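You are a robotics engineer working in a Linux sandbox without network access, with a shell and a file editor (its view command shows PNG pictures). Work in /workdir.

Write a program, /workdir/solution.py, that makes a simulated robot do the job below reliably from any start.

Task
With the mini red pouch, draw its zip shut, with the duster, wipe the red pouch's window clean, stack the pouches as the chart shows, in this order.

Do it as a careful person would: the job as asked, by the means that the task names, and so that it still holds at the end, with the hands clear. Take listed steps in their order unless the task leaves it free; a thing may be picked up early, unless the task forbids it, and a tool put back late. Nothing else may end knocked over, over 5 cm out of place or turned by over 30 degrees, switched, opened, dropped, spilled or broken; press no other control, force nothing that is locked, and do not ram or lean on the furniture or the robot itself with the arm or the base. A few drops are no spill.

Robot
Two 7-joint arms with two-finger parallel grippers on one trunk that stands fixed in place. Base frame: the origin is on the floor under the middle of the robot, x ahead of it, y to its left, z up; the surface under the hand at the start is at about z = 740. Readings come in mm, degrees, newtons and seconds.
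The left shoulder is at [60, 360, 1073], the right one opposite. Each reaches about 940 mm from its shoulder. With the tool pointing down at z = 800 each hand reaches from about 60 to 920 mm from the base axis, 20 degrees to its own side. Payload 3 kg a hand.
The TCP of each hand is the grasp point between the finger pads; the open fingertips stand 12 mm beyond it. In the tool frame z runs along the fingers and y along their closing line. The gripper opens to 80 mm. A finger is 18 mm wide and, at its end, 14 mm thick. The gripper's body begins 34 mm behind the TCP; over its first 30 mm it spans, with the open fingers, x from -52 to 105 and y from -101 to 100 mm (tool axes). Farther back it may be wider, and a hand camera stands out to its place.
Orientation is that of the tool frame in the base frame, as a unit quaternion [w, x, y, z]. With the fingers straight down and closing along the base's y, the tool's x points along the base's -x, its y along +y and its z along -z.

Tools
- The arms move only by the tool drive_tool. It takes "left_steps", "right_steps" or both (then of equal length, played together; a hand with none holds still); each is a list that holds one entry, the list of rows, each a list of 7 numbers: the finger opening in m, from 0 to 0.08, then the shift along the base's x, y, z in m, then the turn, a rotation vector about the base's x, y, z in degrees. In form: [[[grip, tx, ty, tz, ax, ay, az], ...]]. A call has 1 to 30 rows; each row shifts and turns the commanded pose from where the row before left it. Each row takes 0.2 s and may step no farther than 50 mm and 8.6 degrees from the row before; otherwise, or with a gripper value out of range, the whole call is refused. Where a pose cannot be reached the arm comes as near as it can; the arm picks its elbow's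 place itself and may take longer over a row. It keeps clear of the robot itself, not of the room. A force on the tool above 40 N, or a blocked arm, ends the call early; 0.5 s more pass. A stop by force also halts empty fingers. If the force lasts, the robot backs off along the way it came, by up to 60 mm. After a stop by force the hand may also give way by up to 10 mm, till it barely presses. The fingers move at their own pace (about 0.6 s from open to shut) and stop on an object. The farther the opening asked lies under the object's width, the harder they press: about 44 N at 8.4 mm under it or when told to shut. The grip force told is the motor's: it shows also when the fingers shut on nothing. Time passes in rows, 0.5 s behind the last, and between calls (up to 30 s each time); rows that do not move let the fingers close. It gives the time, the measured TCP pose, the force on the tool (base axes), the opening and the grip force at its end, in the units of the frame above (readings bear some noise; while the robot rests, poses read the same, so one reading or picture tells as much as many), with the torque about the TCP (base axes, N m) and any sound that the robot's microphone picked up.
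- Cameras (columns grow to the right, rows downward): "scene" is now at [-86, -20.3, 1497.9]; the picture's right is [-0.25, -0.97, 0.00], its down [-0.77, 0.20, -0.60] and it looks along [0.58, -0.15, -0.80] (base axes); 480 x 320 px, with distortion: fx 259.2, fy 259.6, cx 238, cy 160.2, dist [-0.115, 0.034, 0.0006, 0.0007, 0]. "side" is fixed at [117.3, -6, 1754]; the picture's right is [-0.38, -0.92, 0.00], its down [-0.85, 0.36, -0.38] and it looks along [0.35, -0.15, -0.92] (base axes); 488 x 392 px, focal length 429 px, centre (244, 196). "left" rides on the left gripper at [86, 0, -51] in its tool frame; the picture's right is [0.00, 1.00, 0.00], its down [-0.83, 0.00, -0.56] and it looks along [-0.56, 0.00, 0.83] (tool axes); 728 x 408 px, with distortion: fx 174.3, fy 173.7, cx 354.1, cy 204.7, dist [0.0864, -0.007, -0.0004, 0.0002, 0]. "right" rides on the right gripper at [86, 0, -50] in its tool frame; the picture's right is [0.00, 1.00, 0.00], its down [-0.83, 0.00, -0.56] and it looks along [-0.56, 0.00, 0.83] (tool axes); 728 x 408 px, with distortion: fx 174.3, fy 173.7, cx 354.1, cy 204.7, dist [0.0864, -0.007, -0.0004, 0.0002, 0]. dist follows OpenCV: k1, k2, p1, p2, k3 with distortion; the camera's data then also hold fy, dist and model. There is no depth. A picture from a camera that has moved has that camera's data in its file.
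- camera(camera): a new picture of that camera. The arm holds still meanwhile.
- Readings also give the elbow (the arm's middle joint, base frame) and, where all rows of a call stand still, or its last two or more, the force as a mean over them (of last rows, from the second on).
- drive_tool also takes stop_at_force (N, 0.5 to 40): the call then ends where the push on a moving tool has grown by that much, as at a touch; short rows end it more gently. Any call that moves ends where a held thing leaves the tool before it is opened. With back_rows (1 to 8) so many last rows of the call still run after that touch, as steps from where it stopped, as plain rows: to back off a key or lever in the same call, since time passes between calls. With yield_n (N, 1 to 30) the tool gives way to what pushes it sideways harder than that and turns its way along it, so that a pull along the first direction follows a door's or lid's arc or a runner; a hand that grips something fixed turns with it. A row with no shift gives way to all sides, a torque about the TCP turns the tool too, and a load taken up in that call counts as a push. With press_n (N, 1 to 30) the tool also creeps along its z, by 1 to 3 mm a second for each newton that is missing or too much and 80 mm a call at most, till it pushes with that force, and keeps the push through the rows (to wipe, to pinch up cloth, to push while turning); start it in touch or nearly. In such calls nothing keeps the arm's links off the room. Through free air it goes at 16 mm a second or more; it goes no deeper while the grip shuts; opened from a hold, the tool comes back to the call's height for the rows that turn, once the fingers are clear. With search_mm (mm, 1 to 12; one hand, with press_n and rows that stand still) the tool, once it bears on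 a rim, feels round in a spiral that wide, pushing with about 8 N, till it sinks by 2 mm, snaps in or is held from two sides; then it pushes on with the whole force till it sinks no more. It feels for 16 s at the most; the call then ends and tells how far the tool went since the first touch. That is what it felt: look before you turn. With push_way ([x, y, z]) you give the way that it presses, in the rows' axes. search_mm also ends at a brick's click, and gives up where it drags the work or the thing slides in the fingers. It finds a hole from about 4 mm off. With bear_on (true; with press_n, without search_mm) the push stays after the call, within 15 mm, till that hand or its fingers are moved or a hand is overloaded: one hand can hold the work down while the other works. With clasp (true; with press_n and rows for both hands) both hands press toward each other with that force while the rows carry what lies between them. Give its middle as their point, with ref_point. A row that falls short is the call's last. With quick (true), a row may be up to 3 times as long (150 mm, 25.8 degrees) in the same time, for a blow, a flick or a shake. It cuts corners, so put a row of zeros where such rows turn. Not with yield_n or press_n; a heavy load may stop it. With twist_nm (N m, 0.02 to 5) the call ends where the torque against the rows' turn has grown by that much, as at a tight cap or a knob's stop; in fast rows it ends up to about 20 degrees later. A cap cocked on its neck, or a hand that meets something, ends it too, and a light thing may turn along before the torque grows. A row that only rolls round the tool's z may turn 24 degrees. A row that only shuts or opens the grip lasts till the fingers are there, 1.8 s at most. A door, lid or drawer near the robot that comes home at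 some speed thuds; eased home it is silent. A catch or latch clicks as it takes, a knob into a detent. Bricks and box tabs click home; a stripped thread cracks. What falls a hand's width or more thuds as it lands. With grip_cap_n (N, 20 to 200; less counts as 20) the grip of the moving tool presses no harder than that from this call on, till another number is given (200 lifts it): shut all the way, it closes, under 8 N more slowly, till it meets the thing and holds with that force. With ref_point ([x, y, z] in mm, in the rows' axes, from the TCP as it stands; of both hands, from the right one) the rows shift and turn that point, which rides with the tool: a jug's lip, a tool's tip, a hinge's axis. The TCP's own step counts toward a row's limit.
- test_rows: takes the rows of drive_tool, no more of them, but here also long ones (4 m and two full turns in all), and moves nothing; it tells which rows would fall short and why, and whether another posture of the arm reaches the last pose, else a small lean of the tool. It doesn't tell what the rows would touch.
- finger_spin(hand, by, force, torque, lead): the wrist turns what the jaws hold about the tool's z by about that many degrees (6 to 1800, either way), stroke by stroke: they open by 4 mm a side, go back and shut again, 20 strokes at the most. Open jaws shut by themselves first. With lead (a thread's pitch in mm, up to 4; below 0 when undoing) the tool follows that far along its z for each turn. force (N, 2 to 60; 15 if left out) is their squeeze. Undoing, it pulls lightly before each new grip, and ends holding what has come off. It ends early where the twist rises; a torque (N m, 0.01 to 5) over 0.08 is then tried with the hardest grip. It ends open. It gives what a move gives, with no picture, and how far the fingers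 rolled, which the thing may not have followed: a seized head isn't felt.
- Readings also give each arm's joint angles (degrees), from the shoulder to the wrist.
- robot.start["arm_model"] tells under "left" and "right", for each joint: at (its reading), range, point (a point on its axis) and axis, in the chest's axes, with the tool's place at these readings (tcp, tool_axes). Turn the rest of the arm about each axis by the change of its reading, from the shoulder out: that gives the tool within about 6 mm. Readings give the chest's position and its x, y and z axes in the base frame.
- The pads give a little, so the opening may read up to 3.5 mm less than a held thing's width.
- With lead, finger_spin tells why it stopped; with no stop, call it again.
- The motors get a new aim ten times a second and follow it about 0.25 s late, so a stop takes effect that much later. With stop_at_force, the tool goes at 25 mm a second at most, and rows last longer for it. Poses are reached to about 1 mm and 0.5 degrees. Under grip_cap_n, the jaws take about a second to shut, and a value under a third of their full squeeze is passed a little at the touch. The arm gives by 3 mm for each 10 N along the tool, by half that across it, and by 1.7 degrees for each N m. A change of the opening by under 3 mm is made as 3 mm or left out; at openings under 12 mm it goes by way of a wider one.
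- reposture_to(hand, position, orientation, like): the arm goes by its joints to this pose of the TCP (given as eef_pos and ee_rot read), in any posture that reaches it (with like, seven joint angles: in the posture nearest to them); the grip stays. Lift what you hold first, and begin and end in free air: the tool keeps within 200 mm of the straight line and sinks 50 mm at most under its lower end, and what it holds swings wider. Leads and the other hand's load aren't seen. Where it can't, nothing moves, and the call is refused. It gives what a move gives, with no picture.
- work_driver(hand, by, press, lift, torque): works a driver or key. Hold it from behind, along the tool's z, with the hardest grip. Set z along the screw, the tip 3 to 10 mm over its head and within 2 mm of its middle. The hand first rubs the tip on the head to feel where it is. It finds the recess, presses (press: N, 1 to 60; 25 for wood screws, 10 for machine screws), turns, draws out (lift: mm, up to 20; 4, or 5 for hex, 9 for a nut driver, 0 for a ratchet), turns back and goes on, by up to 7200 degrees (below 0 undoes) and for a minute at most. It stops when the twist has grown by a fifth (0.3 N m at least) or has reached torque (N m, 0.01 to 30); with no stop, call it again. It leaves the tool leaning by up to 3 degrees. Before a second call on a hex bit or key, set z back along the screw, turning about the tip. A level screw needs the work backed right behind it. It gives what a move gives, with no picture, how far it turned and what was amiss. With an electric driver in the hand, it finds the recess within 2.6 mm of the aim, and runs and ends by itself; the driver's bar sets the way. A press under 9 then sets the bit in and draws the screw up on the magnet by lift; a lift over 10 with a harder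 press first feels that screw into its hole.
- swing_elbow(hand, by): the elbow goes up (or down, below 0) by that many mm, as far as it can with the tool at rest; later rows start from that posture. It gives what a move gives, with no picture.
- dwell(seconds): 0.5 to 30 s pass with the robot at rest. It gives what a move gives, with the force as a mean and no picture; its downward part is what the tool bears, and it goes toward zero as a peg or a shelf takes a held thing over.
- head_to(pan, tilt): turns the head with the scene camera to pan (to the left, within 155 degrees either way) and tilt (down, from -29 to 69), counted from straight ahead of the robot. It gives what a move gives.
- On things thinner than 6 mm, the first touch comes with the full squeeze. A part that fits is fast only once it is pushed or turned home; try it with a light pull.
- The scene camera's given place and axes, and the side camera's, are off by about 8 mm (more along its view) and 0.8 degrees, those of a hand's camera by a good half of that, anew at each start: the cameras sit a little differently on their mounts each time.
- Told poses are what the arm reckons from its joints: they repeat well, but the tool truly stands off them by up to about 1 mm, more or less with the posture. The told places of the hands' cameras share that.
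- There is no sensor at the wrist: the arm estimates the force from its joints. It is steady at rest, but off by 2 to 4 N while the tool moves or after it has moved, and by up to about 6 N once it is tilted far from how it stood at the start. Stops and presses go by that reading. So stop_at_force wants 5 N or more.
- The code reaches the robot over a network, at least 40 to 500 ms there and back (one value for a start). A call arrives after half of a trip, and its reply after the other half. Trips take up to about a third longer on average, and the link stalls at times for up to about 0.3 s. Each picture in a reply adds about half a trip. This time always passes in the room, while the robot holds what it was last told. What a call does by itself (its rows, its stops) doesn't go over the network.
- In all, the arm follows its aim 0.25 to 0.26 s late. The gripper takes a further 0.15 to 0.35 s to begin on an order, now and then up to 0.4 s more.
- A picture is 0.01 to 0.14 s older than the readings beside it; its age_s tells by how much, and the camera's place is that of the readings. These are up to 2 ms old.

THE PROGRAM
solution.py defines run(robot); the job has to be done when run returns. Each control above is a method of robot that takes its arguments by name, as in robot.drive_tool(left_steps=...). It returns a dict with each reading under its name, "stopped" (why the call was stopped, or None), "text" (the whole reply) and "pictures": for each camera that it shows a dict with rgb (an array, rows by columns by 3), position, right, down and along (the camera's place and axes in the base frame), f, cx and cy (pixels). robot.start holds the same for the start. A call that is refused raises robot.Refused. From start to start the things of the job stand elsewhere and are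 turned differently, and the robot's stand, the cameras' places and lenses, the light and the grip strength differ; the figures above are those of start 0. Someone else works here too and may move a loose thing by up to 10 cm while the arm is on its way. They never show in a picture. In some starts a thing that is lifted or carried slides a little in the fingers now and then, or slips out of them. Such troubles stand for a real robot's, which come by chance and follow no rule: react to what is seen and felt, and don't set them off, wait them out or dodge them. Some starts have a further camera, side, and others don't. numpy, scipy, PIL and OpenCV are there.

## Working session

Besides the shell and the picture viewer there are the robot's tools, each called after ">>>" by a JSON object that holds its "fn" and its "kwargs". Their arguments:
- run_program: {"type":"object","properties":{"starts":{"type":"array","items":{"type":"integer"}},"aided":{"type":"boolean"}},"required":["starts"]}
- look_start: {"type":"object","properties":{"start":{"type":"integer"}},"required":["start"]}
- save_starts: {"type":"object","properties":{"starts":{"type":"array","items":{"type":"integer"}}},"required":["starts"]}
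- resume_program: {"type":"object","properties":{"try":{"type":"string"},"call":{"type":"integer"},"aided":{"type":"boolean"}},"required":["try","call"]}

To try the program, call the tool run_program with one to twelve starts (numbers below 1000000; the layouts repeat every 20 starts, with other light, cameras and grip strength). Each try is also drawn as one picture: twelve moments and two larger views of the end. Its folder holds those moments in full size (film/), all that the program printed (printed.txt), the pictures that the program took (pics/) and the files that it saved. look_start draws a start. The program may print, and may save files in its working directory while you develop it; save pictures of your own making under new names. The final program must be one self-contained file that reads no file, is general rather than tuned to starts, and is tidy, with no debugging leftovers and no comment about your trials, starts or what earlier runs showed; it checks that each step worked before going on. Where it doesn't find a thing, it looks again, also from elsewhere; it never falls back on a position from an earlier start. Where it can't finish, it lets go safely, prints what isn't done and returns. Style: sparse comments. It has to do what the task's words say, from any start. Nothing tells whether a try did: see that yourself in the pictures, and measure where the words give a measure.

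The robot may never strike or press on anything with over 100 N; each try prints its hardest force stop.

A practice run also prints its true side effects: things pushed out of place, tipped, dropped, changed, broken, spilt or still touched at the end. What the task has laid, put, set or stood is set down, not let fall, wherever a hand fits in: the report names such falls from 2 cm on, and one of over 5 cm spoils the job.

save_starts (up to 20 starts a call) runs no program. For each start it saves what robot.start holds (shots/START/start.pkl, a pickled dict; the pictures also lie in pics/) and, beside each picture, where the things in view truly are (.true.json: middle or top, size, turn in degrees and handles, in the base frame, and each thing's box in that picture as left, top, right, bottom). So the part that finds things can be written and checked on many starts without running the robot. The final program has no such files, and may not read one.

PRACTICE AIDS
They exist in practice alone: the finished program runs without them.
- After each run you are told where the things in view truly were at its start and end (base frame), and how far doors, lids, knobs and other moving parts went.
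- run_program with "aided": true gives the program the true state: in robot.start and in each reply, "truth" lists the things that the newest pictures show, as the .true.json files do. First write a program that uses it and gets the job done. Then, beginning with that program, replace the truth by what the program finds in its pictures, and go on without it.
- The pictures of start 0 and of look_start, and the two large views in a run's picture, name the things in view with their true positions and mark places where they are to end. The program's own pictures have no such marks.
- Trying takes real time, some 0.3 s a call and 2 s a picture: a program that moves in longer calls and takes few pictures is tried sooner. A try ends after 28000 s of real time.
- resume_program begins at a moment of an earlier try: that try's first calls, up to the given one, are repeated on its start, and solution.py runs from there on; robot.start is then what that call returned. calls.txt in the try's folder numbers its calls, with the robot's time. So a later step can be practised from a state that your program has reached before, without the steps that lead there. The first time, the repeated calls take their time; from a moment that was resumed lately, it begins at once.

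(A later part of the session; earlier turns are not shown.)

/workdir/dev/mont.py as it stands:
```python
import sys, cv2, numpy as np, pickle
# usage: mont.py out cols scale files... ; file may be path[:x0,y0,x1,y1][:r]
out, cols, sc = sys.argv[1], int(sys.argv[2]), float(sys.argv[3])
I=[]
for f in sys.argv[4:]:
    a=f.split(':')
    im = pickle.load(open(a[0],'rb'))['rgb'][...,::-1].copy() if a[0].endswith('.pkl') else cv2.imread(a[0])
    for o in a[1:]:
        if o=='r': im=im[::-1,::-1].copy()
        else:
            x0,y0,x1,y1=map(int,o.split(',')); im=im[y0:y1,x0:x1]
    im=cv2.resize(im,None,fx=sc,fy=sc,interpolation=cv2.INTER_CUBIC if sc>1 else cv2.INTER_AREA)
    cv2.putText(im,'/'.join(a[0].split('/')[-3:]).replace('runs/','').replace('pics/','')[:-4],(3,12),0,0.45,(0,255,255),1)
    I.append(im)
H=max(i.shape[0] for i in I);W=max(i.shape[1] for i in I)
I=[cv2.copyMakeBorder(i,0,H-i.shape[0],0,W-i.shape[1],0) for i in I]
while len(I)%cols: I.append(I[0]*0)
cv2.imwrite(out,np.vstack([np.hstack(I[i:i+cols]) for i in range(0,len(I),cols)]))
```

>>> {"fn": "run_program", "kwargs": {"starts": [0,1,9], "aided": true}}

```text
start 0: the program ran to its end; ended at 164 s after 95 calls; force stops 0; side effects: none; picture: runs/013_start0/film.png
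truly, at the start (base frame, mm): mini red pouch middle [367.0, -142.0, 768.0]; duster middle [370.0, -370.0, 751.0], its own corners [[419.0, -422.0, 750.0], [420.0, -317.0, 750.0], [321.0, -318.0, 750.0], [320.0, -422.0, 750.0]], 100% lying open; packing card middle [525.0, -394.0, 804.0], turned 0.0 degrees; packing card middle [525.0, -430.0, 804.0], turned 0.0 degrees; packing card middle [525.0, -466.0, 804.0], turned 0.0 degrees; packing card middle [525.0, -502.0, 804.0], turned 0.0 degrees; mini blue pouch middle [380.0, 128.0, 761.0]; mini blue pouch middle [545.0, 153.0, 761.0]; mini blue pouch middle [545.0, -34.0, 761.0]; white stacking plate middle [540.0, -245.0, 753.0], turned -90.0 degrees; pouch batch board middle [455.0, -140.0, 755.0], turned -90.0 degrees
truly, at the end (base frame, mm): mini red pouch middle [367.0, -142.0, 768.0]; duster middle [370.0, -370.0, 751.0], its own corners [[419.0, -422.0, 750.0], [420.0, -317.0, 750.0], [321.0, -318.0, 750.0], [320.0, -422.0, 750.0]], 100% lying open; packing card middle [553.0, -244.0, 758.0], turned 90.0 degrees; packing card middle [543.0, -244.0, 760.0], turned 90.0 degrees; packing card middle [543.0, -243.0, 762.0], turned 90.0 degrees; packing card middle [525.0, -502.0, 804.0], turned 0.0 degrees; mini blue pouch middle [380.0, 128.0, 761.0]; mini blue pouch middle [545.0, 153.0, 761.0]; mini blue pouch middle [545.0, -34.0, 761.0]; white stacking plate middle [540.0, -245.0, 753.0], turned -90.0 degrees; pouch batch board middle [455.0, -140.0, 755.0], turned -90.0 degrees
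truly, parts that move: door lever turns from 0 (shut) to 40 (open) degrees: -0 at the start, -0 to -0 on the way, -0 at the end
    5   74]
        T packing card [559, -244, 808] 90.0 55  
[81] pic right held2
[82] t=149.9 r=332 safe r [ 534.6 -243.6  843.6] a=[90  0 35] e=1.6 F=[-0.9  0.3  1.2] o=14.3 g=0.1 q=[-148  -18  160  133 -150    4   74]
        T packing card [557, -243, 805] 90.0 52  
[83] t=150.8 r=337 safe r [ 529.9 -244.7  847.5] a=[90  0 35] e=0.8 F=[-0.5 -0.2  1.3] o=14.3 g=0.1 q=[-145  -17  157  134 -151    4   76]
[84] t=152.8 r=341 safe r [ 530.1 -244.7  847.5] a=[90  0 35] e=0.8 F=[-0.4  0.1  1.1] o=79.7 g=0.0 q=[-145  -17  157  134 -151    4   76]
        T packing card [545, -243, 792] 90.0 34  
[85] t=153.8 r=344 safe r [ 524.9 -244.6  838.4] a=[90  0 35] e=1.1 F=[-0.6  0.6  1.9] o=79.7 g=0.0 q=[-146  -18  158  134 -153    5   78]
        T packing card [543, -243, 787] 90.0 28  
[86] t=155.0 r=347 safe r [ 521.9 -245.1  819.4] a=[90  0 26] e=0.8 F=[-1.   0.4 -0.2] o=79.7 g=0.2 q=[-146  -24  157  128 -150   -5   76]
        T packing card [543, -243, 762] 90.0 0  
[87] t=156.2 r=350 safe r [ 520.6 -244.1  800.6] a=[90  0 17] e=1.0 F=[0.7 0.6 2.3] o=79.7 g=0.1 q=[-146  -31  154  120 -148  -17   74]
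[88] t=157.4 r=352 safe r [ 520.3 -244.7  783.4] a=[90  0  8] e=0.6 F=[ 0.4  1.9 -0.1] o=79.7 g=0.1 q=[-141  -41  146  114 -137  -30   66]
[89] t=158.4 r=354 safe r [ 510.1 -244.3  783. ] a=[90  0  8] e=0.7 F=[0.3 0.6 1. ] o=79.7 g=0.0 q=[-140  -39  146  116 -137  -28   65]
[90] t=159.7 r=358 safe.above.travel r [ 509.3 -244.7  861.2] a=[0 0 0] e=180.1 F=[-1.  -0.4  0.7] o=79.7 g=0.0 q=[-146  -28  157  115 -164  -32   91]
   TROUBLE the arm fell 180 mm short
[91] t=160.5 r=360 safe.above.travel r [ 508.2 -244.8  869.6] a=[90  0  0] e=248.4 F=[-0.3 -0.5  0.4] o=79.7 g=0.0 q=[-146  -26  156  115 -164  -32   91]
   TROUBLE the arm fell 248 mm short
[92] t=161.2 r=362 safe.travel r [ 506.6 -246.   878.3] a=[90  0  0] e=221.9 F=[ 0.1  0.4 -0.7] o=79.7 g=0.1 q=[-144  -25  155  116 -165  -33   91]
   TROUBLE the arm fell 222 mm short
[93] t=162.1 r=364 safe.above.travel r [ 505.7 -245.7  887.1] a=[90  0  0] e=426.7 F=[-0.4  0.8  1.3] o=79.7 g=0.0 q=[-144  -23  154  117 -165  -33   91]
   TROUBLE the arm fell 427 mm short
[94] t=162.8 r=366 safe.travel r [ 505.1 -246.3  892. ] a=[90  0  0] e=419.2 F=[0.7 0.1 0.7] o=79.7 g=0.1 q=[-142  -23  153  117 -165  -33   91]
   TROUBLE the arm fell 419 mm short
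[95] t=163.9 r=368 safe r [ 503.8 -246.7  898.2] a=[0 0 0] e=225.0 F=[ 0.8 -0.5  0.3] o=79.7 g=0.1 q=[-142  -21  152  118 -165  -33   91]
   TROUBLE the arm fell 225 mm short

start 1: the program ran to its end; ended at 174 s after 98 calls; force stops 0; side effects: none; picture: runs/013_start1/film.png
truly, at the start (base frame, mm): mini red pouch middle [417.0, -92.0, 768.0]; duster middle [420.0, -320.0, 751.0], its own corners [[469.0, -372.0, 750.0], [470.0, -267.0, 750.0], [371.0, -268.0, 750.0], [370.0, -372.0, 750.0]], 100% lying open; packing card middle [575.0, -344.0, 804.0], turned 0.0 degrees; packing card middle [575.0, -380.0, 804.0], turned 0.0 degrees; packing card middle [575.0, -416.0, 804.0], turned 0.0 degrees; packing card middle [575.0, -452.0, 804.0], turned 0.0 degrees; mini blue pouch middle [430.0, 178.0, 761.0]; mini blue pouch middle [595.0, 203.0, 761.0]; mini blue pouch middle [595.0, 16.0, 761.0]; white stacking plate middle [646.0, -189.0, 753.0], turned 94.0 degrees; pouch batch board middle [505.0, -90.0, 755.0], turned -90.0 degrees
truly, at the end (base frame, mm): mini red pouch middle [417.0, -92.0, 768.0]; duster middle [420.0, -320.0, 751.0], its own corners [[469.0, -372.0, 750.0], [470.0, -267.0, 750.0], [371.0, -268.0, 750.0], [370.0, -372.0, 750.0]], 100% lying open; packing card middle [656.0, -185.0, 758.0], turned 94.0 degrees; packing card middle [654.0, -183.0, 760.0], turned 94.0 degrees; packing card middle [646.0, -182.0, 762.0], turned 93.0 degrees; packing card middle [575.0, -452.0, 804.0], turned 0.0 degrees; mini blue pouch middle [430.0, 178.0, 761.0]; mini blue pouch middle [595.0, 203.0, 761.0]; mini blue pouch middle [595.0, 16.0, 761.0]; white stacking plate middle [646.0, -189.0, 753.0], turned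 94.0 degrees; pouch batch board middle [505.0, -90.0, 755.0], turned -90.0 degrees
truly, parts that move: door lever turns from 0 (shut) to 40 (open) degrees: -0 at the start, -0 to -0 on the way, -0 at the end
 [575, -413, 841] 0.0 90  
[80] t=146.4 r=325 safe.travel r [ 636.7 -186.6  843. ] a=[94  0 35] e=4.2 F=[ 2.1  1.9 -0.6] o=1.5 g=24.2 q=[-123  -37  150  116  116    0 -173]
        T packing card [661, -182, 808] 94.0 55  
[81] pic right held2
[82] t=148.1 r=331 safe r [ 636.5 -186.1  843.1] a=[94  0 35] e=4.7 F=[2.2 1.3 0. ] o=13.7 g=0.1 q=[-123  -37  150  116  116    0 -173]
        T packing card [659, -182, 805] 94.0 52  
[83] t=149.1 r=334 safe r [ 632.8 -186.4  847.2] a=[94  0 35] e=4.3 F=[ 0.5 -0.6 -0.6] o=13.6 g=0.0 q=[-120  -37  147  118  114    1 -170]
        T packing card [659, -182, 805] 93.0 52  
[84] t=151.3 r=339 safe r [ 632.7 -186.6  847.2] a=[94  0 35] e=4.2 F=[ 0.3 -0.3 -0.6] o=79.9 g=0.1 q=[-120  -37  147  118  114    1 -170]
        T packing card [647, -182, 792] 93.0 34  
[85] t=152.2 r=342 safe r [ 627.1 -186.3  838.3] a=[94  0 35] e=4.8 F=[ 0.5 -1.   0.9] o=79.9 g=0.1 q=[-115  -40  142  118  117    4 -170]
        T packing card [647, -182, 787] 94.0 27  
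[86] t=153.4 r=345 safe r [ 624.1 -187.2  818.4] a=[94  0 26] e=4.5 F=[-1.1 -1.  -0.1] o=79.9 g=0.0 q=[-119  -39  146  123   83    7 -138]
        T packing card [646, -182, 762] 93.0 0  
[87] t=154.6 r=348 safe r [ 623.  -187.4  800.2] a=[94  0 17] e=4.4 F=[ 0.8 -1.1  0.6] o=79.9 g=0.0 q=[-116  -43  139  122   68   19 -123]
[88] t=155.8 r=352 safe r [ 622.9 -186.7  783.1] a=[94  0  8] e=4.9 F=[-0.1  0.1  1.1] o=79.9 g=0.2 q=[-116  -46  136  118   59   31 -115]
[89] t=156.8 r=354 safe r [ 612.9 -187.9  783. ] a=[94  0  8] e=4.5 F=[-0.3  0.7  0.1] o=79.9 g=0.1 q=[-115  -45  136  120   60   30 -116]
[90] t=160.5 r=361 safe.above.travel r [ 660.2 -182.4  931.9] a=[0 0 0] e=5.2 F=[ 0.7  1.9 -1. ] o=79.9 g=0.1 q=[-104  -51  109  106   53   66  -15]
[91] pic right plate3
[92] t=163.8 r=368 safe.above.travel r [589.4  54.2 885.1] a=[90  0  0] e=4.7 F=[-0.7 -0.6  0. ] o=79.9 g=0.1 q=[-99 -49 127  96  45  58 -77]
[93] pic right blue3
[94] t=165.5 r=374 safe.travel r [546.9  21.  819.7] a=[90  0  0] e=4.3 F=[ 0.7 -0.1  0.3] o=79.9 g=0.1 q=[-96 -48 131 108  49  48 -82]
[95] t=168.1 r=379 safe.above.travel r [424.1 215.9 884.7] a=[90  0  0] e=4.7 F=[-1.1 -0.5  0.2] o=79.9 g=0.0 q=[-82 -49 129  93  43  59 -56]
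[96] pic right blue1
[97] t=169.8 r=384 safe.travel r [382.  183.  819.9] a=[90  0  0] e=4.2 F=[-3.   0.4  0.6] o=79.9 g=0.1 q=[-76 -49 132 105  49  49 -59]
[98] t=173.5 r=391 safe r [ 436.5 -396.3 1049.8] a=[0 0 0] e=5.1 F=[-0.2 -0.3 -0.5] o=79.9 g=0.1 q=[-53 -40  44 149  30  65 -30]

start 9: the program ran to its end; ended at 181 s after 96 calls; force stops 0; side effects: none; picture: runs/013_start9/film.png
truly, at the start (base frame, mm): mini red pouch middle [567.0, -42.0, 768.0]; duster middle [570.0, -270.0, 751.0], its own corners [[619.0, -322.0, 750.0], [620.0, -217.0, 750.0], [521.0, -218.0, 750.0], [520.0, -322.0, 750.0]], 100% lying open; packing card middle [725.0, -293.0, 804.0], turned 0.0 degrees; packing card middle [725.0, -329.0, 804.0], turned 0.0 degrees; packing card middle [725.0, -365.0, 804.0], turned 0.0 degrees; packing card middle [725.0, -401.0, 804.0], turned 0.0 degrees; mini blue pouch middle [580.0, 228.0, 761.0]; mini blue pouch middle [745.0, 253.0, 761.0]; mini blue pouch middle [745.0, 66.0, 761.0]; white stacking plate middle [740.0, -145.0, 753.0], turned -90.0 degrees; pouch batch board middle [655.0, -40.0, 755.0], turned -90.0 degrees
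truly, at the end (base frame, mm): mini red pouch middle [567.0, -42.0, 768.0]; duster middle [570.0, -270.0, 751.0], its own corners [[619.0, -322.0, 750.0], [620.0, -217.0, 750.0], [521.0, -218.0, 750.0], [520.0, -322.0, 750.0]], 100% lying open; packing card middle [755.0, -143.0, 758.0], turned 90.0 degrees; packing card middle [745.0, -141.0, 760.0], turned 90.0 degrees; packing card middle [741.0, -143.0, 762.0], turned 91.0 degrees; packing card middle [725.0, -401.0, 804.0], turned 0.0 degrees; mini blue pouch middle [580.0, 228.0, 761.0]; mini blue pouch middle [745.0, 253.0, 761.0]; mini blue pouch middle [745.0, 67.0, 761.0]; white stacking plate middle [740.0, -145.0, 753.0], turned -90.0 degrees
truly, parts that move: door lever turns from 0 (shut) to 40 (open) degrees: -0 at the start, -0 to -0 on the way, -0 at the end
0 55  
[81] pic right held2
[82] t=153.9 r=334 safe r [ 732.  -144.5  843.9] a=[90  0 35] e=2.0 F=[ 1.7  2.2 -0.6] o=13.7 g=0.0 q=[-131  -45  153  108   45   -1 -101]
        T packing card [755, -142, 805] 90.0 52  
[83] t=154.9 r=338 safe r [ 727.4 -144.7  848.1] a=[90  0 35] e=2.2 F=[ 3.3  1.8 -2.1] o=13.7 g=0.1 q=[-130  -44  153  110   45   -1 -101]
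[84] t=156.8 r=342 safe r [ 727.4 -144.5  848. ] a=[90  0 35] e=2.2 F=[ 3.1  1.9 -2.2] o=80.2 g=0.1 q=[-130  -44  153  110   45   -1 -101]
        T packing card [743, -142, 792] 90.0 34  
[85] t=157.9 r=345 safe r [ 722.  -144.8  839.1] a=[90  0 35] e=2.2 F=[3.1 1.6 1.5] o=80.2 g=0.2 q=[-131  -45  155  110   46   -2 -101]
        T packing card [741, -142, 787] 90.0 28  
[86] t=159.2 r=349 safe r [ 719.2 -144.1  819.8] a=[90  0 26] e=2.4 F=[0.8 1.2 0.2] o=80.2 g=0.1 q=[-129  -46  150  107   43   10  -98]
        T packing card [741, -143, 762] 91.0 0  
[87] t=160.4 r=351 safe r [ 717.9 -144.8  800.7] a=[90  0 17] e=2.3 F=[1.7 0.9 0.5] o=80.2 g=0.0 q=[-129  -49  148  102   42   23  -96]
[88] t=161.7 r=353 safe r [ 717.4 -144.3  783.2] a=[90  0  8] e=2.7 F=[ 0.5  0.7 -0.4] o=80.2 g=0.0 q=[-130  -54  145   96   42   37  -95]
[89] t=162.8 r=356 safe r [ 707.7 -144.4  783.3] a=[90  0  8] e=2.4 F=[ 2.4  1.3 -0.6] o=80.2 g=0.0 q=[-129  -52  145   98   43   36  -96]
[90] t=166.7 r=364 safe.above.travel r [ 753.2 -143.9  949. ] a=[0 0 0] e=3.0 F=[-0.2  1.  -0.3] o=80.2 g=0.0 q=[-125  -54  124   78   45   72   -4]
[91] pic right plate3
[92] t=170.1 r=372 safe.above.travel r [741.8  69.8 905.3] a=[90  0  0] e=29.8 F=[ 2.   1.2 -0.4] o=80.2 g=0.2 q=[-139  -77  140   24   39   85  -54]
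   TROUBLE the arm fell 30 mm short
[93] t=171.7 r=375 safe.travel r [699.4  68.  820.6] a=[90  0  0] e=0.8 F=[0.3 0.7 1.4] o=80.2 g=0.1 q=[-121  -69  135   61   46   66  -73]
[94] t=174.5 r=381 safe.above.travel r [593.6 236.6 900.5] a=[90  0  0] e=28.2 F=[ 0.7  2.6 -0.8] o=80.2 g=0.0 q=[-116  -71  138   39   40   80  -51] STOP stopped in row 8 (left hand): the arm was blocked (arm near the other arm); the commanded pose is now the measured one
   TROUBLE stopped in row 8 (left hand): the arm was blocked (arm near the other arm); the commanded pose is now the measured one
[95] t=176.4 r=385 safe.travel r [536.1 229.7 821.7] a=[90  0  0] e=2.0 F=[0.1 0.7 0.2] o=80.2 g=0.1 q=[-106  -63  142   67   38   62  -55]
[96] t=181.2 r=394 safe r [ 441.7 -400.4 1051.9] a=[0 0 0] e=2.6 F=[-0.3  1.8 -1.1] o=80.2 g=0.1 q=[-52 -38  42 148  27  64 -28]
```

```bash
cd /workdir; ls runs; grep -v " pic " runs/013_start0/printed.txt | sed 's/safe\.//; s/F=\[[^]]*\]//; s/  */ /g' | cut -c1-190
```

```text
002_start5
003_start5
004_start5
005_start5
006_start5
007_start5
008_start5
009_start5
010_start5
011_start5
012_start5
013_start0
013_start1
013_start9
True [ 88.2 1.6 -50.1]
True [ 86.7 -1.1 -47.4]
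[1] t=3.6 r=6 safe l [ 440.3 399.9 1049.9] a=[0 0 0] e=0.3 o=80.0 g=0.1 q=[ 8 -29 -14 150 -8 58 0]
[1] t=3.6 r=6 safe r [ 440. -400.4 1050.1] a=[0 0 0] e=0.4 o=80.0 g=0.1 q=[-13 -28 7 150 4 58 -9]
 T mini red pouch [367, -142, 768] 786.0 [[305, -208], [415, -210], [415, -70], [325, -69]]
 T duster [370, -370, 751] 758.0 [[321, -318], [320, -422], [419, -422], [420, -317]]
 T packing card [525, -394, 804] 0.0 89 
 T packing card [525, -430, 804] 0.0 89 
 T packing card [525, -466, 804] 0.0 89 
 T packing card [525, -502, 804] 0.0 89 
 T mini blue pouch [380, 128, 761] 773.0 [[335, 200], [335, 60], [434, 56], [426, 201]]
 T mini blue pouch [545, 153, 761] 773.0 [[499, 226], [500, 85], [598, 81], [591, 226]]
 T mini blue pouch [545, -34, 761] 773.0 [[500, 38], [500, -102], [599, -106], [590, 39]]
 T white stacking plate [540, -245, 753] -90.0 0 
 T pouch batch board [455, -140, 755] -90.0 0 
 T door lever [722, 512, 1021] 
[3] t=7.0 r=13 safe l [ 429.3 11.6 1130.5] a=[ 0 30 0] e=1.8 o=80.0 g=0.1 q=[ 14 -22 32 138 -15 41 56]
[3] t=7.0 r=13 safe r [ 459.9 -310.1 1040.3] a=[0 0 0] e=0.3 o=80.0 g=0.0 q=[ -8 -24 15 148 7 56 2]
[6] t=9.4 r=20 travel l [ 429.7 181.3 1129.9] a=[ 0 30 0] e=1.3 o=80.0 g=0.0 q=[ 18 -41 10 156 -11 38 35]
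[8] t=13.0 r=29 above.travel l [542.7 122.3 892.6] a=[-90 0 0] e=0.9 o=80.0 g=0.1 q=[ 42 14 -16 130 7 36 -68]
[10] t=14.8 r=34 travel l [499. 155.6 821.2] a=[-90 0 0] e=1.7 o=80.0 g=0.0 q=[ 42 18 -15 140 12 23 -73]
[11] t=17.9 r=40 travel l [499.4 -31.7 819.7] a=[-90 0 0] e=0.7 o=80.0 g=0.1 q=[ 52 30 -10 118 8 32 -54]
[12] t=22.1 r=47 safe l [ 440.1 399.2 1050.3] a=[0 0 0] e=0.9 o=80.0 g=0.1 q=[ 24 -31 -28 149 -16 60 8]
[13] t=23.8 r=50 above.travel r [ 415.7 -138.8 907.4] a=[0 0 0] e=1.0 o=80.0 g=0.0 q=[ 0 -6 33 152 6 33 28]
[15] t=26.3 r=56 above.travel r [ 370.3 -165. 875.4] a=[55 0 0] e=0.3 o=80.0 g=0.1 q=[ 8 -8 26 162 8 25 -28]
[17] t=27.7 r=60 safe r [ 327.9 -226.9 822.1] a=[55 0 0] e=1.1 o=80.0 g=0.1 q=[ 7 -4 22 173 8 10 -34]
[19] t=29.6 r=65 safe r [ 335.4 -228.6 822.2] a=[90 0 0] e=1.1 o=80.0 g=0.2 q=[ 9 -3 18 172 5 10 -68]
[20] t=33.7 r=71 travel l [ 365. -106.1 825. ] a=[-50 17 0] e=0.9 o=80.0 g=0.1 q=[ 60 24 -4 136 -9 3 15]
[21] t=37.3 r=77 safe r [ 433.3 -187.7 822.2] a=[155 0 0] e=1.1 o=80.0 g=0.1 q=[ 0 10 22 154 -12 18 -122]
[22] t=38.3 r=79 travel l [ 365.4 -105.8 878.8] a=[-90 0 0] e=208.4 o=80.0 g=0.0 q=[ 59 16 -2 137 -8 10 14]
 TROUBLE the arm fell 208 mm short
[23] t=45.7 r=90 above.travel r [ 416.3 -368.7 892.4] a=[0 0 0] e=0.5 o=80.0 g=0.1 q=[-115 36 103 160 -54 44 37]
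[25] t=48.4 r=97 travel r [ 369.2 -368.3 818.6] a=[0 0 0] e=23.7 o=80.0 g=0.0 q=[-100 9 87 169 -39 14 25] STOP stopped in row 6 (right hand): the arm was blocked (arm near the robot's body);
 TROUBLE stopped in row 6 (right hand): the arm was blocked (arm near the robot's body); the commanded pose is now the measured one
[26] t=52.9 r=105 travel r [ 370.2 -174.5 825. ] a=[90 20 0] e=0.5 o=0.0 g=34.0 q=[-60 28 65 163 -53 6 -35]
[27] t=55.3 r=109 travel l [369.6 -85.4 824.8] a=[-90 20 0] e=0.6 o=80.0 g=0.1 q=[ 28 25 27 138 18 4 -57]
[28] t=59.3 r=116 safe r [ 339.7 -197.6 825.4] a=[90 20 0] e=0.8 o=0.0 g=34.0 q=[-68 21 75 172 -27 0 -58]
[29] t=63.0 r=123 safe r [ 439.9 -399.9 1049.4] a=[0 0 0] e=0.7 o=0.0 g=33.5 q=[-138 39 135 148 -29 65 18]
[30] t=67.0 r=130 travel l [ 369.7 -140. 824.8] a=[0 0 0] e=0.6 o=80.0 g=0.1 q=[ 60 29 -2 118 1 33 57]
[31] t=72.4 r=139 safe l [ 369.7 -140.3 824.4] a=[-180 0 0] e=1.1 o=80.0 g=0.1 q=[ 26 34 32 118 -30 36 -102]
[32] t=78.2 r=150 safe l [ 439.1 400.2 1047.8] a=[0 0 0] e=2.4 o=80.0 g=0.1 q=[-25 -29 18 150 10 58 -14]
[33] t=79.8 r=153 above.travel r [ 556.8 -243.3 939.2] a=[0 0 0] e=0.7 o=79.7 g=0.0 q=[-114 -8 128 134 9 42 7]
[35] t=81.1 r=157 above.travel r [ 486.2 -346.2 921.1] a=[0 0 0] e=1.0 o=79.7 g=0.1 q=[-122 10 121 151 -15 36 13]
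[37] t=82.5 r=161 travel r [ 524.9 -392.3 893. ] a=[0 0 0] e=1.2 o=79.7 g=0.1 q=[-119 -10 116 144 16 33 -16]
[39] t=85.2 r=166 safe r [ 525.4 -393.5 846.2] a=[0 0 0] e=1.0 o=13.9 g=0.1 q=[-129 -19 129 142 31 29 -26]
[40] t=86.6 r=170 safe r [ 525.6 -394. 846.2] a=[0 0 0] e=1.0 o=1.6 g=44.1 q=[-129 -19 129 142 31 29 -26]
[41] t=87.8 r=173 safe r [ 524.8 -393.2 883.7] a=[0 0 0] e=0.9 o=1.6 g=43.9 q=[-120 -12 118 144 20 32 -19]
 T packing card [524, -393, 841] 0.0 90 
[42] t=92.8 r=187 travel r [ 555. -243.6 850.3] a=[90 0 21] e=1.4 o=1.6 g=43.9 q=[-132 -19 154 144 44 -1 -109]
 T packing card [570, -243, 811] 90.0 69 
[44] t=94.6 r=193 safe r [ 554.9 -244.1 850. ] a=[90 0 21] e=1.0 o=14.3 g=0.2 q=[-132 -19 154 144 44 -1 -108]
 T packing card [567, -244, 807] 90.0 65 
[45] t=95.6 r=196 safe r [ 552.4 -243.6 854.8] a=[90 0 21] e=1.6 o=14.3 g=0.1 q=[-129 -18 152 145 43 0 -107]
[46] t=97.4 r=200 safe r [ 552.4 -243.6 854.8] a=[90 0 21] e=1.6 o=80.0 g=0.2 q=[-129 -18 152 145 43 0 -107]
 T packing card [553, -243, 798] 90.0 47 
[47] t=99.0 r=203 safe r [ 530.4 -244.1 826. ] a=[90 0 21] e=1.6 o=80.0 g=0.1 q=[-136 -22 164 142 75 -4 -136]
 T packing card [553, -244, 758] 90.0 0 
[48] t=100.2 r=206 safe r [ 523.3 -244.2 811.3] a=[90 0 21] e=1.0 o=80.0 g=0.0 q=[-136 -25 164 138 95 -4 -155]
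[49] t=101.2 r=208 safe r [ 520.3 -243.8 795.8] a=[90 0 17] e=1.3 o=80.0 g=0.0 q=[-133 -26 161 140 77 0 -136]
[50] t=102.4 r=210 safe r [ 520.1 -244. 778.8] a=[90 0 8] e=1.0 o=80.0 g=0.0 q=[-122 -30 146 139 61 15 -120]
[51] t=103.3 r=212 safe r [ 510.5 -243.8 779. ] a=[90 0 8] e=1.3 o=80.0 g=0.1 q=[-120 -30 145 141 64 14 -122]
[52] t=107.3 r=219 above.travel r [ 556.6 -242.4 939.3] a=[0 0 0] e=1.5 o=80.0 g=0.0 q=[-86 -34 97 132 44 52 -17]
[54] t=108.8 r=224 above.travel r [ 486.8 -382.1 921.6] a=[0 0 0] e=0.8 o=80.0 g=0.0 q=[-81 -29 82 148 43 45 -34]
[56] t=110.2 r=227 travel r [ 525.2 -428.2 893.7] a=[0 0 0] e=0.9 o=80.0 g=0.1 q=[-108 -26 102 141 42 41 -38]
[58] t=113.0 r=233 safe r [ 524.9 -428.7 846.6] a=[0 0 0] e=1.4 o=13.9 g=0.1 q=[-119 -30 115 140 50 37 -43]
[59] t=114.6 r=237 safe r [ 525.1 -429.6 846.4] a=[0 0 0] e=0.8 o=1.6 g=44.5 q=[-118 -31 115 140 49 37 -43]
[60] t=115.8 r=241 safe r [ 525.9 -428.7 883.6] a=[0 0 0] e=1.6 o=1.6 g=44.0 q=[-110 -27 105 140 43 40 -39]
 T packing card [526, -428, 841] 0.0 90 
[61] t=120.7 r=254 travel r [ 545.1 -244.6 847.4] a=[90 0 28] e=1.2 o=1.6 g=43.5 q=[-136 -19 153 152 3 -16 -73]
 T packing card [565, -244, 810] 90.0 62 
[63] t=122.4 r=261 safe r [ 544.9 -244.7 847.2] a=[90 0 28] e=1.0 o=14.3 g=0.0 q=[-136 -19 153 152 3 -16 -73]
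 T packing card [562, -244, 807] 90.0 59 
[64] t=123.4 r=264 safe r [ 541.1 -244.7 851.7] a=[90 0 28] e=0.8 o=14.3 g=0.1 q=[-130 -19 145 153 -7 -15 -64]
[65] t=125.4 r=268 safe r [ 541. -244.3 851.7] a=[90 0 28] e=1.0 o=80.0 g=0.1 q=[-131 -19 146 153 -7 -15 -64]
 T packing card [548, -244, 796] 90.0 41 
[66] t=126.8 r=272 safe r [ 527.3 -244.9 831.8] a=[90 0 28] e=0.6 o=80.0 g=0.1 q=[-131 -22 147 154 -7 -19 -62]
 T packing card [543, -244, 785] 90.0 27 
[67] t=128.0 r=275 safe r [ 522.2 -244.6 816.4] a=[90 0 26] e=1.1 o=80.0 g=0.5 q=[-134 -24 150 154 -9 -19 -60]
 T packing card [543, -244, 776] 90.0 17 
[68] t=129.2 r=279 safe r [ 520.9 -243.4 798.2] a=[90 0 17] e=1.8 o=80.0 g=0.1 q=[-151 -22 163 149 -18 -7 -58]
 T packing card [543, -244, 760] 90.0 0 
[69] t=130.0 r=281 safe r [ 520.6 -245.3 795.3] a=[90 0 8] e=15.7 o=80.0 g=0.0 q=[-155 -22 164 147 -33 -5 -45]
 TROUBLE the arm fell 16 mm short
[70] t=130.8 r=283 safe r [ 519.2 -246. 794.3] a=[90 0 8] e=16.2 o=80.0 g=0.1 q=[-155 -22 164 148 -33 -6 -45]
 TROUBLE the arm fell 16 mm short
[71] t=134.8 r=290 above.travel r [ 556.6 -242.7 941.6] a=[0 0 0] e=1.2 o=80.0 g=0.0 q=[-121 -6 134 134 7 42 8]
[73] t=136.6 r=296 above.travel r [ 487.1 -418.2 921.9] a=[0 0 0] e=0.9 o=80.0 g=0.1 q=[-133 9 124 150 -12 36 0]
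[75] t=137.9 r=299 travel r [ 525.9 -464.7 894.3] a=[0 0 0] e=1.0 o=80.0 g=0.1 q=[-136 -10 125 141 15 34 -24]
[77] t=140.7 r=305 safe r [ 525.5 -465.6 847.9] a=[0 0 0] e=1.1 o=13.9 g=0.1 q=[-142 -19 133 140 29 30 -34]
[78] t=142.3 r=309 safe r [ 525.5 -466.2 847.1] a=[0 0 0] e=0.5 o=1.6 g=44.2 q=[-142 -19 133 140 29 30 -34]
[79] t=143.5 r=313 safe r [ 525.5 -464.9 883.9] a=[0 0 0] e=1.2 o=1.6 g=44.2 q=[-135 -13 124 141 20 34 -27]
 T packing card [525, -464, 841] 0.0 90 
[80] t=148.1 r=326 travel r [ 534.6 -244.6 843.8] a=[90 0 35] e=1.0 o=1.6 g=44.3 q=[-149 -18 160 133 -150 5 74]
 T packing card [559, -244, 808] 90.0 55 
[82] t=149.9 r=332 safe r [ 534.6 -243.6 843.6] a=[90 0 35] e=1.6 o=14.3 g=0.1 q=[-148 -18 160 133 -150 4 74]
 T packing card [557, -243, 805] 90.0 52 
[83] t=150.8 r=337 safe r [ 529.9 -244.7 847.5] a=[90 0 35] e=0.8 o=14.3 g=0.1 q=[-145 -17 157 134 -151 4 76]
[84] t=152.8 r=341 safe r [ 530.1 -244.7 847.5] a=[90 0 35] e=0.8 o=79.7 g=0.0 q=[-145 -17 157 134 -151 4 76]
 T packing card [545, -243, 792] 90.0 34 
[85] t=153.8 r=344 safe r [ 524.9 -244.6 838.4] a=[90 0 35] e=1.1 o=79.7 g=0.0 q=[-146 -18 158 134 -153 5 78]
 T packing card [543, -243, 787] 90.0 28 
[86] t=155.0 r=347 safe r [ 521.9 -245.1 819.4] a=[90 0 26] e=0.8 o=79.7 g=0.2 q=[-146 -24 157 128 -150 -5 76]
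 T packing card [543, -243, 762] 90.0 0 
[87] t=156.2 r=350 safe r [ 520.6 -244.1 800.6] a=[90 0 17] e=1.0 o=79.7 g=0.1 q=[-146 -31 154 120 -148 -17 74]
[88] t=157.4 r=352 safe r [ 520.3 -244.7 783.4] a=[90 0 8] e=0.6 o=79.7 g=0.1 q=[-141 -41 146 114 -137 -30 66]
[89] t=158.4 r=354 safe r [ 510.1 -244.3 783. ] a=[90 0 8] e=0.7 o=79.7 g=0.0 q=[-140 -39 146 116 -137 -28 65]
[90] t=159.7 r=358 above.travel r [ 509.3 -244.7 861.2] a=[0 0 0] e=180.1 o=79.7 g=0.0 q=[-146 -28 157 115 -164 -32 91]
 TROUBLE the arm fell 180 mm short
[91] t=160.5 r=360 above.travel r [ 508.2 -244.8 869.6] a=[90 0 0] e=248.4 o=79.7 g=0.0 q=[-146 -26 156 115 -164 -32 91]
 TROUBLE the arm fell 248 mm short
[92] t=161.2 r=362 travel r [ 506.6 -246. 878.3] a=[90 0 0] e=221.9 o=79.7 g=0.1 q=[-144 -25 155 116 -165 -33 91]
 TROUBLE the arm fell 222 mm short
[93] t=162.1 r=364 above.travel r [ 505.7 -245.7 887.1] a=[90 0 0] e=426.7 o=79.7 g=0.0 q=[-144 -23 154 117 -165 -33 91]
 TROUBLE the arm fell 427 mm short
[94] t=162.8 r=366 travel r [ 505.1 -246.3 892. ] a=[90 0 0] e=419.2 o=79.7 g=0.1 q=[-142 -23 153 117 -165 -33 91]
 TROUBLE the arm fell 419 mm short
[95] t=163.9 r=368 safe r [ 503.8 -246.7 898.2] a=[0 0 0] e=225.0 o=79.7 g=0.1 q=[-142 -21 152 118 -165 -33 91]
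 TROUBLE the arm fell 225 mm short
```

```bash
cd /workdir && sed -n 20,27p runs/013_start0/calls.txt | cut -c1-400; for s in 1 9; do echo; grep -v " pic \|  T [mdw]" runs/013_start$s/printed.txt | sed 's/safe\.//; s/F=\[[^]]*\]//; s/o=.* q=/q=/; s/  */ /g' | cut -c1-170 | sed -n 10,55p; done
```

```text
20 33.7 s drive_tool
21 37.3 s drive_tool
22 38.3 s drive_tool
23 45.7 s drive_tool
24 45.8 s camera
25 48.4 s drive_tool
26 52.9 s drive_tool
27 55.3 s drive_tool

[3] t=6.3 r=12 safe l [ 480. 60.3 1129.9] a=[ 0 30 0] e=0.7 q=[ 14 -20 23 138 -16 38 49]
[3] t=6.3 r=12 safe r [ 509.7 -260.1 1040.2] a=[0 0 0] e=0.4 q=[ -2 -13 14 138 4 55 9]
[6] t=8.7 r=20 travel l [ 479.9 229.2 1129.7] a=[ 0 30 0] e=0.9 q=[ 15 -35 4 153 -13 34 28]
[8] t=12.2 r=28 above.travel l [591.9 172.8 891.4] a=[-90 0 0] e=1.3 q=[ 38 18 -18 124 9 39 -77]
[10] t=13.9 r=33 travel l [550.3 204.4 819.9] a=[-90 0 0] e=0.7 q=[ 37 22 -18 134 15 26 -83]
[11] t=17.0 r=39 travel l [550.1 17.2 819.8] a=[-90 0 0] e=0.8 q=[ 47 31 -12 116 11 34 -62]
[12] t=20.4 r=45 safe l [ 438.4 399.2 1049.5] a=[0 0 0] e=1.9 q=[ 24 -32 -29 150 -17 60 8]
[13] t=22.4 r=49 above.travel r [466.6 -86.8 897.1] a=[0 0 0] e=1.1 q=[ 8 8 26 139 -6 34 38]
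[15] t=25.2 r=56 above.travel r [ 418.8 -113. 864.6] a=[55 0 0] e=0.9 q=[ 6 5 28 150 -6 26 -16]
[17] t=26.3 r=59 safe r [ 377.8 -176.1 823.1] a=[55 0 0] e=0.9 q=[ 3 5 25 162 -8 14 -19]
[19] t=28.0 r=64 safe r [ 385.1 -178.6 823.2] a=[90 0 0] e=1.0 q=[ -2 5 28 161 -10 15 -54]
[20] t=31.2 r=69 travel l [413.1 -57.3 825.4] a=[-50 17 0] e=2.0 q=[ 53 23 -2 138 7 2 -6]
[21] t=34.8 r=75 safe r [ 482.9 -137.3 823.3] a=[155 0 0] e=1.3 q=[ -12 20 36 140 -28 26 -108]
[22] t=37.0 r=79 travel l [418.3 139.8 949.9] a=[-90 0 0] e=1.7 q=[ 42 -11 -11 151 -3 40 -57]
[23] t=42.3 r=88 above.travel r [ 466.6 -316. 882.2] a=[0 0 0] e=1.6 q=[-29 -3 36 155 4 27 4]
[25] t=44.4 r=94 travel r [ 419.4 -318.8 795.5] a=[0 0 0] e=1.4 q=[-25 12 25 160 -29 11 28]
[26] t=48.6 r=101 travel r [ 418.6 -124. 824.8] a=[90 20 0] e=1.7 q=[ 4 12 31 151 56 13 -111]
[27] t=51.5 r=106 travel l [418.3 -36. 825.9] a=[-90 20 0] e=2.2 q=[ 16 24 30 138 20 7 -67]
[28] t=55.9 r=113 safe r [ 388.5 -147.1 825.1] a=[90 20 0] e=1.8 q=[-41 19 68 162 20 2 -86]
[29] t=59.8 r=120 safe r [ 437.6 -399.1 1049.4] a=[0 0 0] e=2.6 q=[-137 40 134 149 -30 66 19]
[30] t=63.8 r=127 travel l [418.5 -90.3 825.7] a=[0 0 0] e=1.7 q=[ 47 27 4 122 -4 31 54]
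[31] t=69.3 r=137 safe l [419. -89.5 825. ] a=[-180 0 0] e=1.1 q=[ 14 34 36 120 -34 37 -106]
[32] t=75.1 r=146 safe l [ 437.7 400.3 1049.2] a=[0 0 0] e=2.5 q=[-34 -32 27 150 16 60 -19]
[33] t=77.2 r=150 above.travel r [ 661.7 -185.8 928.5] a=[0 0 0] e=1.9 q=[-122 -32 134 108 28 52 -2]
[35] t=78.8 r=154 above.travel r [ 535.2 -293.4 909.5] a=[0 0 0] e=3.2 q=[-110 -8 119 141 12 35 -1]
[37] t=80.0 r=158 travel r [ 573.3 -342.6 893.1] a=[0 0 0] e=2.0 q=[-122 -19 125 134 26 38 -16]
[39] t=82.7 r=164 safe r [ 573.2 -343.5 845.7] a=[0 0 0] e=2.3 q=[-129 -25 134 133 34 34 -22]
[40] t=84.3 r=167 safe r [ 573.2 -343.7 845.9] a=[0 0 0] e=2.1 q=[-129 -25 133 133 34 34 -22]
[41] t=85.5 r=171 safe r [ 573.4 -343.3 883.3] a=[0 0 0] e=1.9 q=[-123 -20 126 134 28 37 -18]
 T packing card [575, -343, 841] 0.0 90 
[42] t=89.9 r=184 travel r [ 641.2 -187. 850.2] a=[94 0 21] e=2.5 q=[-130 -30 152 126 39 9 -104]
 T packing card [656, -184, 811] 94.0 69 
[44] t=91.6 r=189 safe r [ 641.3 -187.3 849.4] a=[94 0 21] e=2.5 q=[-130 -30 152 126 39 9 -104]
 T packing card [654, -184, 808] 94.0 66 
[45] t=92.9 r=194 safe r [ 641.2 -187.1 854.9] a=[94 0 21] e=2.6 q=[-128 -30 149 126 41 10 -106]
 T packing card [655, -184, 808] 94.0 67 
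[46] t=94.7 r=197 safe r [ 641.2 -186.9 854.9] a=[94 0 21] e=2.7 q=[-128 -30 149 126 41 10 -106]
 T packing card [641, -185, 799] 94.0 49 
[47] t=96.1 r=200 safe r [ 632.9 -187.9 825.4] a=[94 0 21] e=3.0 q=[-127 -34 150 125 55 8 -116]
 T packing card [656, -185, 758] 94.0 0 
[48] t=97.0 r=202 safe r [ 626.3 -189.2 811.4] a=[94 0 21] e=2.8 q=[-127 -36 152 124 60 7 -121]
[49] t=98.0 r=205 safe r [ 624.4 -188.9 796. ] a=[94 0 17] e=2.4 q=[-123 -40 146 123 60 15 -119]
[50] t=99.2 r=207 safe r [ 623.8 -189.2 778.4] a=[94 0 8] e=2.6 q=[-122 -43 142 118 53 27 -112]
[51] t=100.2 r=209 safe r [ 613.8 -189.8 778.1] a=[94 0 8] e=2.8 q=[-121 -42 143 120 54 26 -112]
[52] t=103.9 r=215 above.travel r [ 660.6 -184.4 928.7] a=[0 0 0] e=3.4 q=[-107 -47 113 106 50 63 -14]
[54] t=105.6 r=220 above.travel r [ 534.6 -329.5 909.6] a=[0 0 0] e=3.6 q=[-91 -34 96 138 49 49 -31]

[3] t=5.0 r=11 safe r [ 660.3 -210.7 1040.2] a=[0 0 0] e=0.8 q=[ 4 14 11 105 -3 61 16]
 T pouch batch board [655, -40, 755] -90.0 0 
[6] t=7.8 r=18 travel l [ 630.5 279.8 1129.8] a=[ 0 30 0] e=0.6 q=[ 14 -10 -6 132 -11 29 16]
[8] t=12.3 r=28 above.travel l [744.8 220. 887.7] a=[-90 0 0] e=1.9 q=[ 16 38 -6 91 5 51 -81]
[10] t=14.4 r=33 travel l [700.8 256.4 820.3] a=[-90 0 0] e=1.6 q=[ 14 37 -5 104 5 39 -84]
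[11] t=17.1 r=38 travel l [700.6 68.9 820.8] a=[-90 0 0] e=1.3 q=[ 27 45 -3 89 3 46 -67]
[12] t=20.7 r=44 safe l [ 439.9 402.2 1050.3] a=[0 0 0] e=2.2 q=[ 13 -29 -18 150 -10 59 2]
[13] t=22.4 r=48 above.travel r [615.8 -39.2 911.9] a=[0 0 0] e=0.3 q=[ 17 27 14 106 -9 48 36]
[15] t=25.2 r=54 above.travel r [570.1 -65.7 880.9] a=[55 0 0] e=1.2 q=[ 8 24 23 119 -14 40 -16]
[17] t=26.7 r=58 safe r [ 528.4 -127.4 823.9] a=[55 0 0] e=1.2 q=[ 4 23 20 132 -16 27 -17]
[19] t=28.7 r=63 safe r [ 536. -129.5 823.6] a=[90 0 0] e=0.8 q=[ -2 25 26 131 -22 29 -48]
[20] t=32.0 r=69 travel l [565.6 -4.9 825.5] a=[-50 17 0] e=2.2 q=[ 34 31 3 122 13 11 -27]
[21] t=35.6 r=75 safe r [633.2 -88.4 823.8] a=[155 0 0] e=1.2 q=[ -8 42 36 106 -35 44 -108]
[22] t=38.7 r=79 travel l [571.3 190.7 950.5] a=[-90 0 0] e=1.6 q=[ 18 8 0 128 0 44 -72]
[23] t=44.1 r=89 above.travel r [ 614.4 -268.8 897.2] a=[0 0 0] e=1.7 q=[ -5 17 14 124 -7 39 14]
[25] t=46.3 r=95 travel r [ 568. -268.9 795.8] a=[0 0 0] e=2.4 q=[ -4 25 12 133 -13 23 20]
[26] t=50.6 r=102 travel r [567.8 -73.9 826.2] a=[90 20 0] e=2.7 q=[-12 34 38 126 -2 19 -68]
[27] t=53.4 r=106 travel l [570.9 16.8 825.3] a=[-90 20 0] e=2.0 q=[ 20 31 13 119 28 23 -84]
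[28] t=56.9 r=112 safe r [538.7 -97.5 825.8] a=[90 20 0] e=1.6 q=[-20 32 43 134 -7 16 -66]
[29] t=60.7 r=119 safe r [ 438.6 -399.4 1049.8] a=[0 0 0] e=1.5 q=[-56 -41 46 148 32 66 -32]
[30] t=64.7 r=126 travel l [570.6 -37.4 825.5] a=[0 0 0] e=2.7 q=[ 52 37 -15 105 14 40 29]
[31] t=70.2 r=136 safe l [570.5 -38. 825.4] a=[-180 0 0] e=2.1 q=[ 20 38 19 104 -18 41 -131]
[32] t=76.1 r=146 safe l [ 441.1 401.4 1049.2] a=[0 0 0] e=2.0 q=[-11 -28 4 150 3 58 -8]
[33] t=78.8 r=151 above.travel r [ 753.8 -143.2 944.6] a=[0 0 0] e=2.6 q=[-127 -53 128 77 42 70 -2]
[35] t=81.1 r=156 above.travel r [ 685. -245.1 926.4] a=[0 0 0] e=2.6 q=[-120 -41 122 105 40 58 -14]
[37] t=83.4 r=161 travel r [ 723.9 -291.8 894. ] a=[0 0 0] e=1.6 q=[-130 -48 126 97 44 59 -19]
[39] t=86.3 r=167 safe r [ 723. -291.9 847.2] a=[0 0 0] e=2.3 q=[-132 -51 130 97 47 55 -20]
[40] t=88.0 r=171 safe r [ 723.3 -292.5 847.3] a=[0 0 0] e=1.8 q=[-132 -51 130 97 46 55 -20]
[41] t=89.3 r=174 safe r [ 723.2 -291.5 884. ] a=[0 0 0] e=2.3 q=[-131 -48 127 97 44 58 -20]
 T packing card [725, -292, 841] 0.0 90 
[42] t=93.8 r=186 travel r [ 753.5 -143.9 850.4] a=[90 0 21] e=1.8 q=[-130 -48 146 99 37 24 -93]
 T packing card [769, -142, 810] 90.0 69 
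[44] t=95.5 r=193 safe r [ 753.4 -143.7 850.3] a=[90 0 21] e=2.0 q=[-130 -48 146 99 37 24 -93]
 T packing card [766, -142, 808] 90.0 66 
[45] t=96.6 r=195 safe r [ 751.1 -142.9 855.9] a=[90 0 21] e=2.4 q=[-130 -47 146 99 37 24 -93]
[46] t=98.7 r=199 safe r [ 750.7 -142.9 855.5] a=[90 0 21] e=2.6 q=[-130 -47 146 99 37 24 -93]
 T packing card [752, -142, 799] 90.0 48 
[47] t=100.3 r=203 safe r [ 727.3 -143.5 825.7] a=[90 0 21] e=2.4 q=[-130 -47 148 104 40 19 -95]
 T packing card [755, -143, 758] 90.0 0 
[48] t=101.4 r=206 safe r [ 721.2 -143.2 812.2] a=[90 0 21] e=2.5 q=[-130 -48 149 104 41 17 -96]
[49] t=102.5 r=208 safe r [ 718.2 -143.4 797. ] a=[90 0 17] e=2.6 q=[-129 -50 147 102 44 23 -97]
[50] t=103.9 r=210 safe r [ 718.6 -143.3 779.4] a=[90 0 8] e=2.3 q=[-129 -55 144 95 44 37 -96]
[51] t=105.0 r=212 safe r [ 708.5 -143.5 779.2] a=[90 0 8] e=2.1 q=[-128 -53 144 98 44 36 -96]
[52] t=108.8 r=218 above.travel r [ 754.1 -143. 944.8] a=[0 0 0] e=2.5 q=[-124 -56 122 78 48 72 -5]
[54] t=110.6 r=224 above.travel r [ 683.2 -282.4 926.4] a=[0 0 0] e=3.0 q=[-118 -44 116 106 47 60 -21]
[56] t=112.2 r=228 travel r [ 723.1 -328.5 895.2] a=[0 0 0] e=2.3 q=[-130 -51 121 97 50 61 -25]
```

```bash
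cd /workdir && f(){ ls runs/013_start$1/*_$2.pkl; }; python dev/mont.py tmp/m1.png 3 0.7 $(for t in chart0 chart1 over red pull0 pull1 duster plate0 card0a card0b held0 plate1 card2a card2b blue3; do echo $(f 1 $t):r; done)
```

```text
(no output)
```

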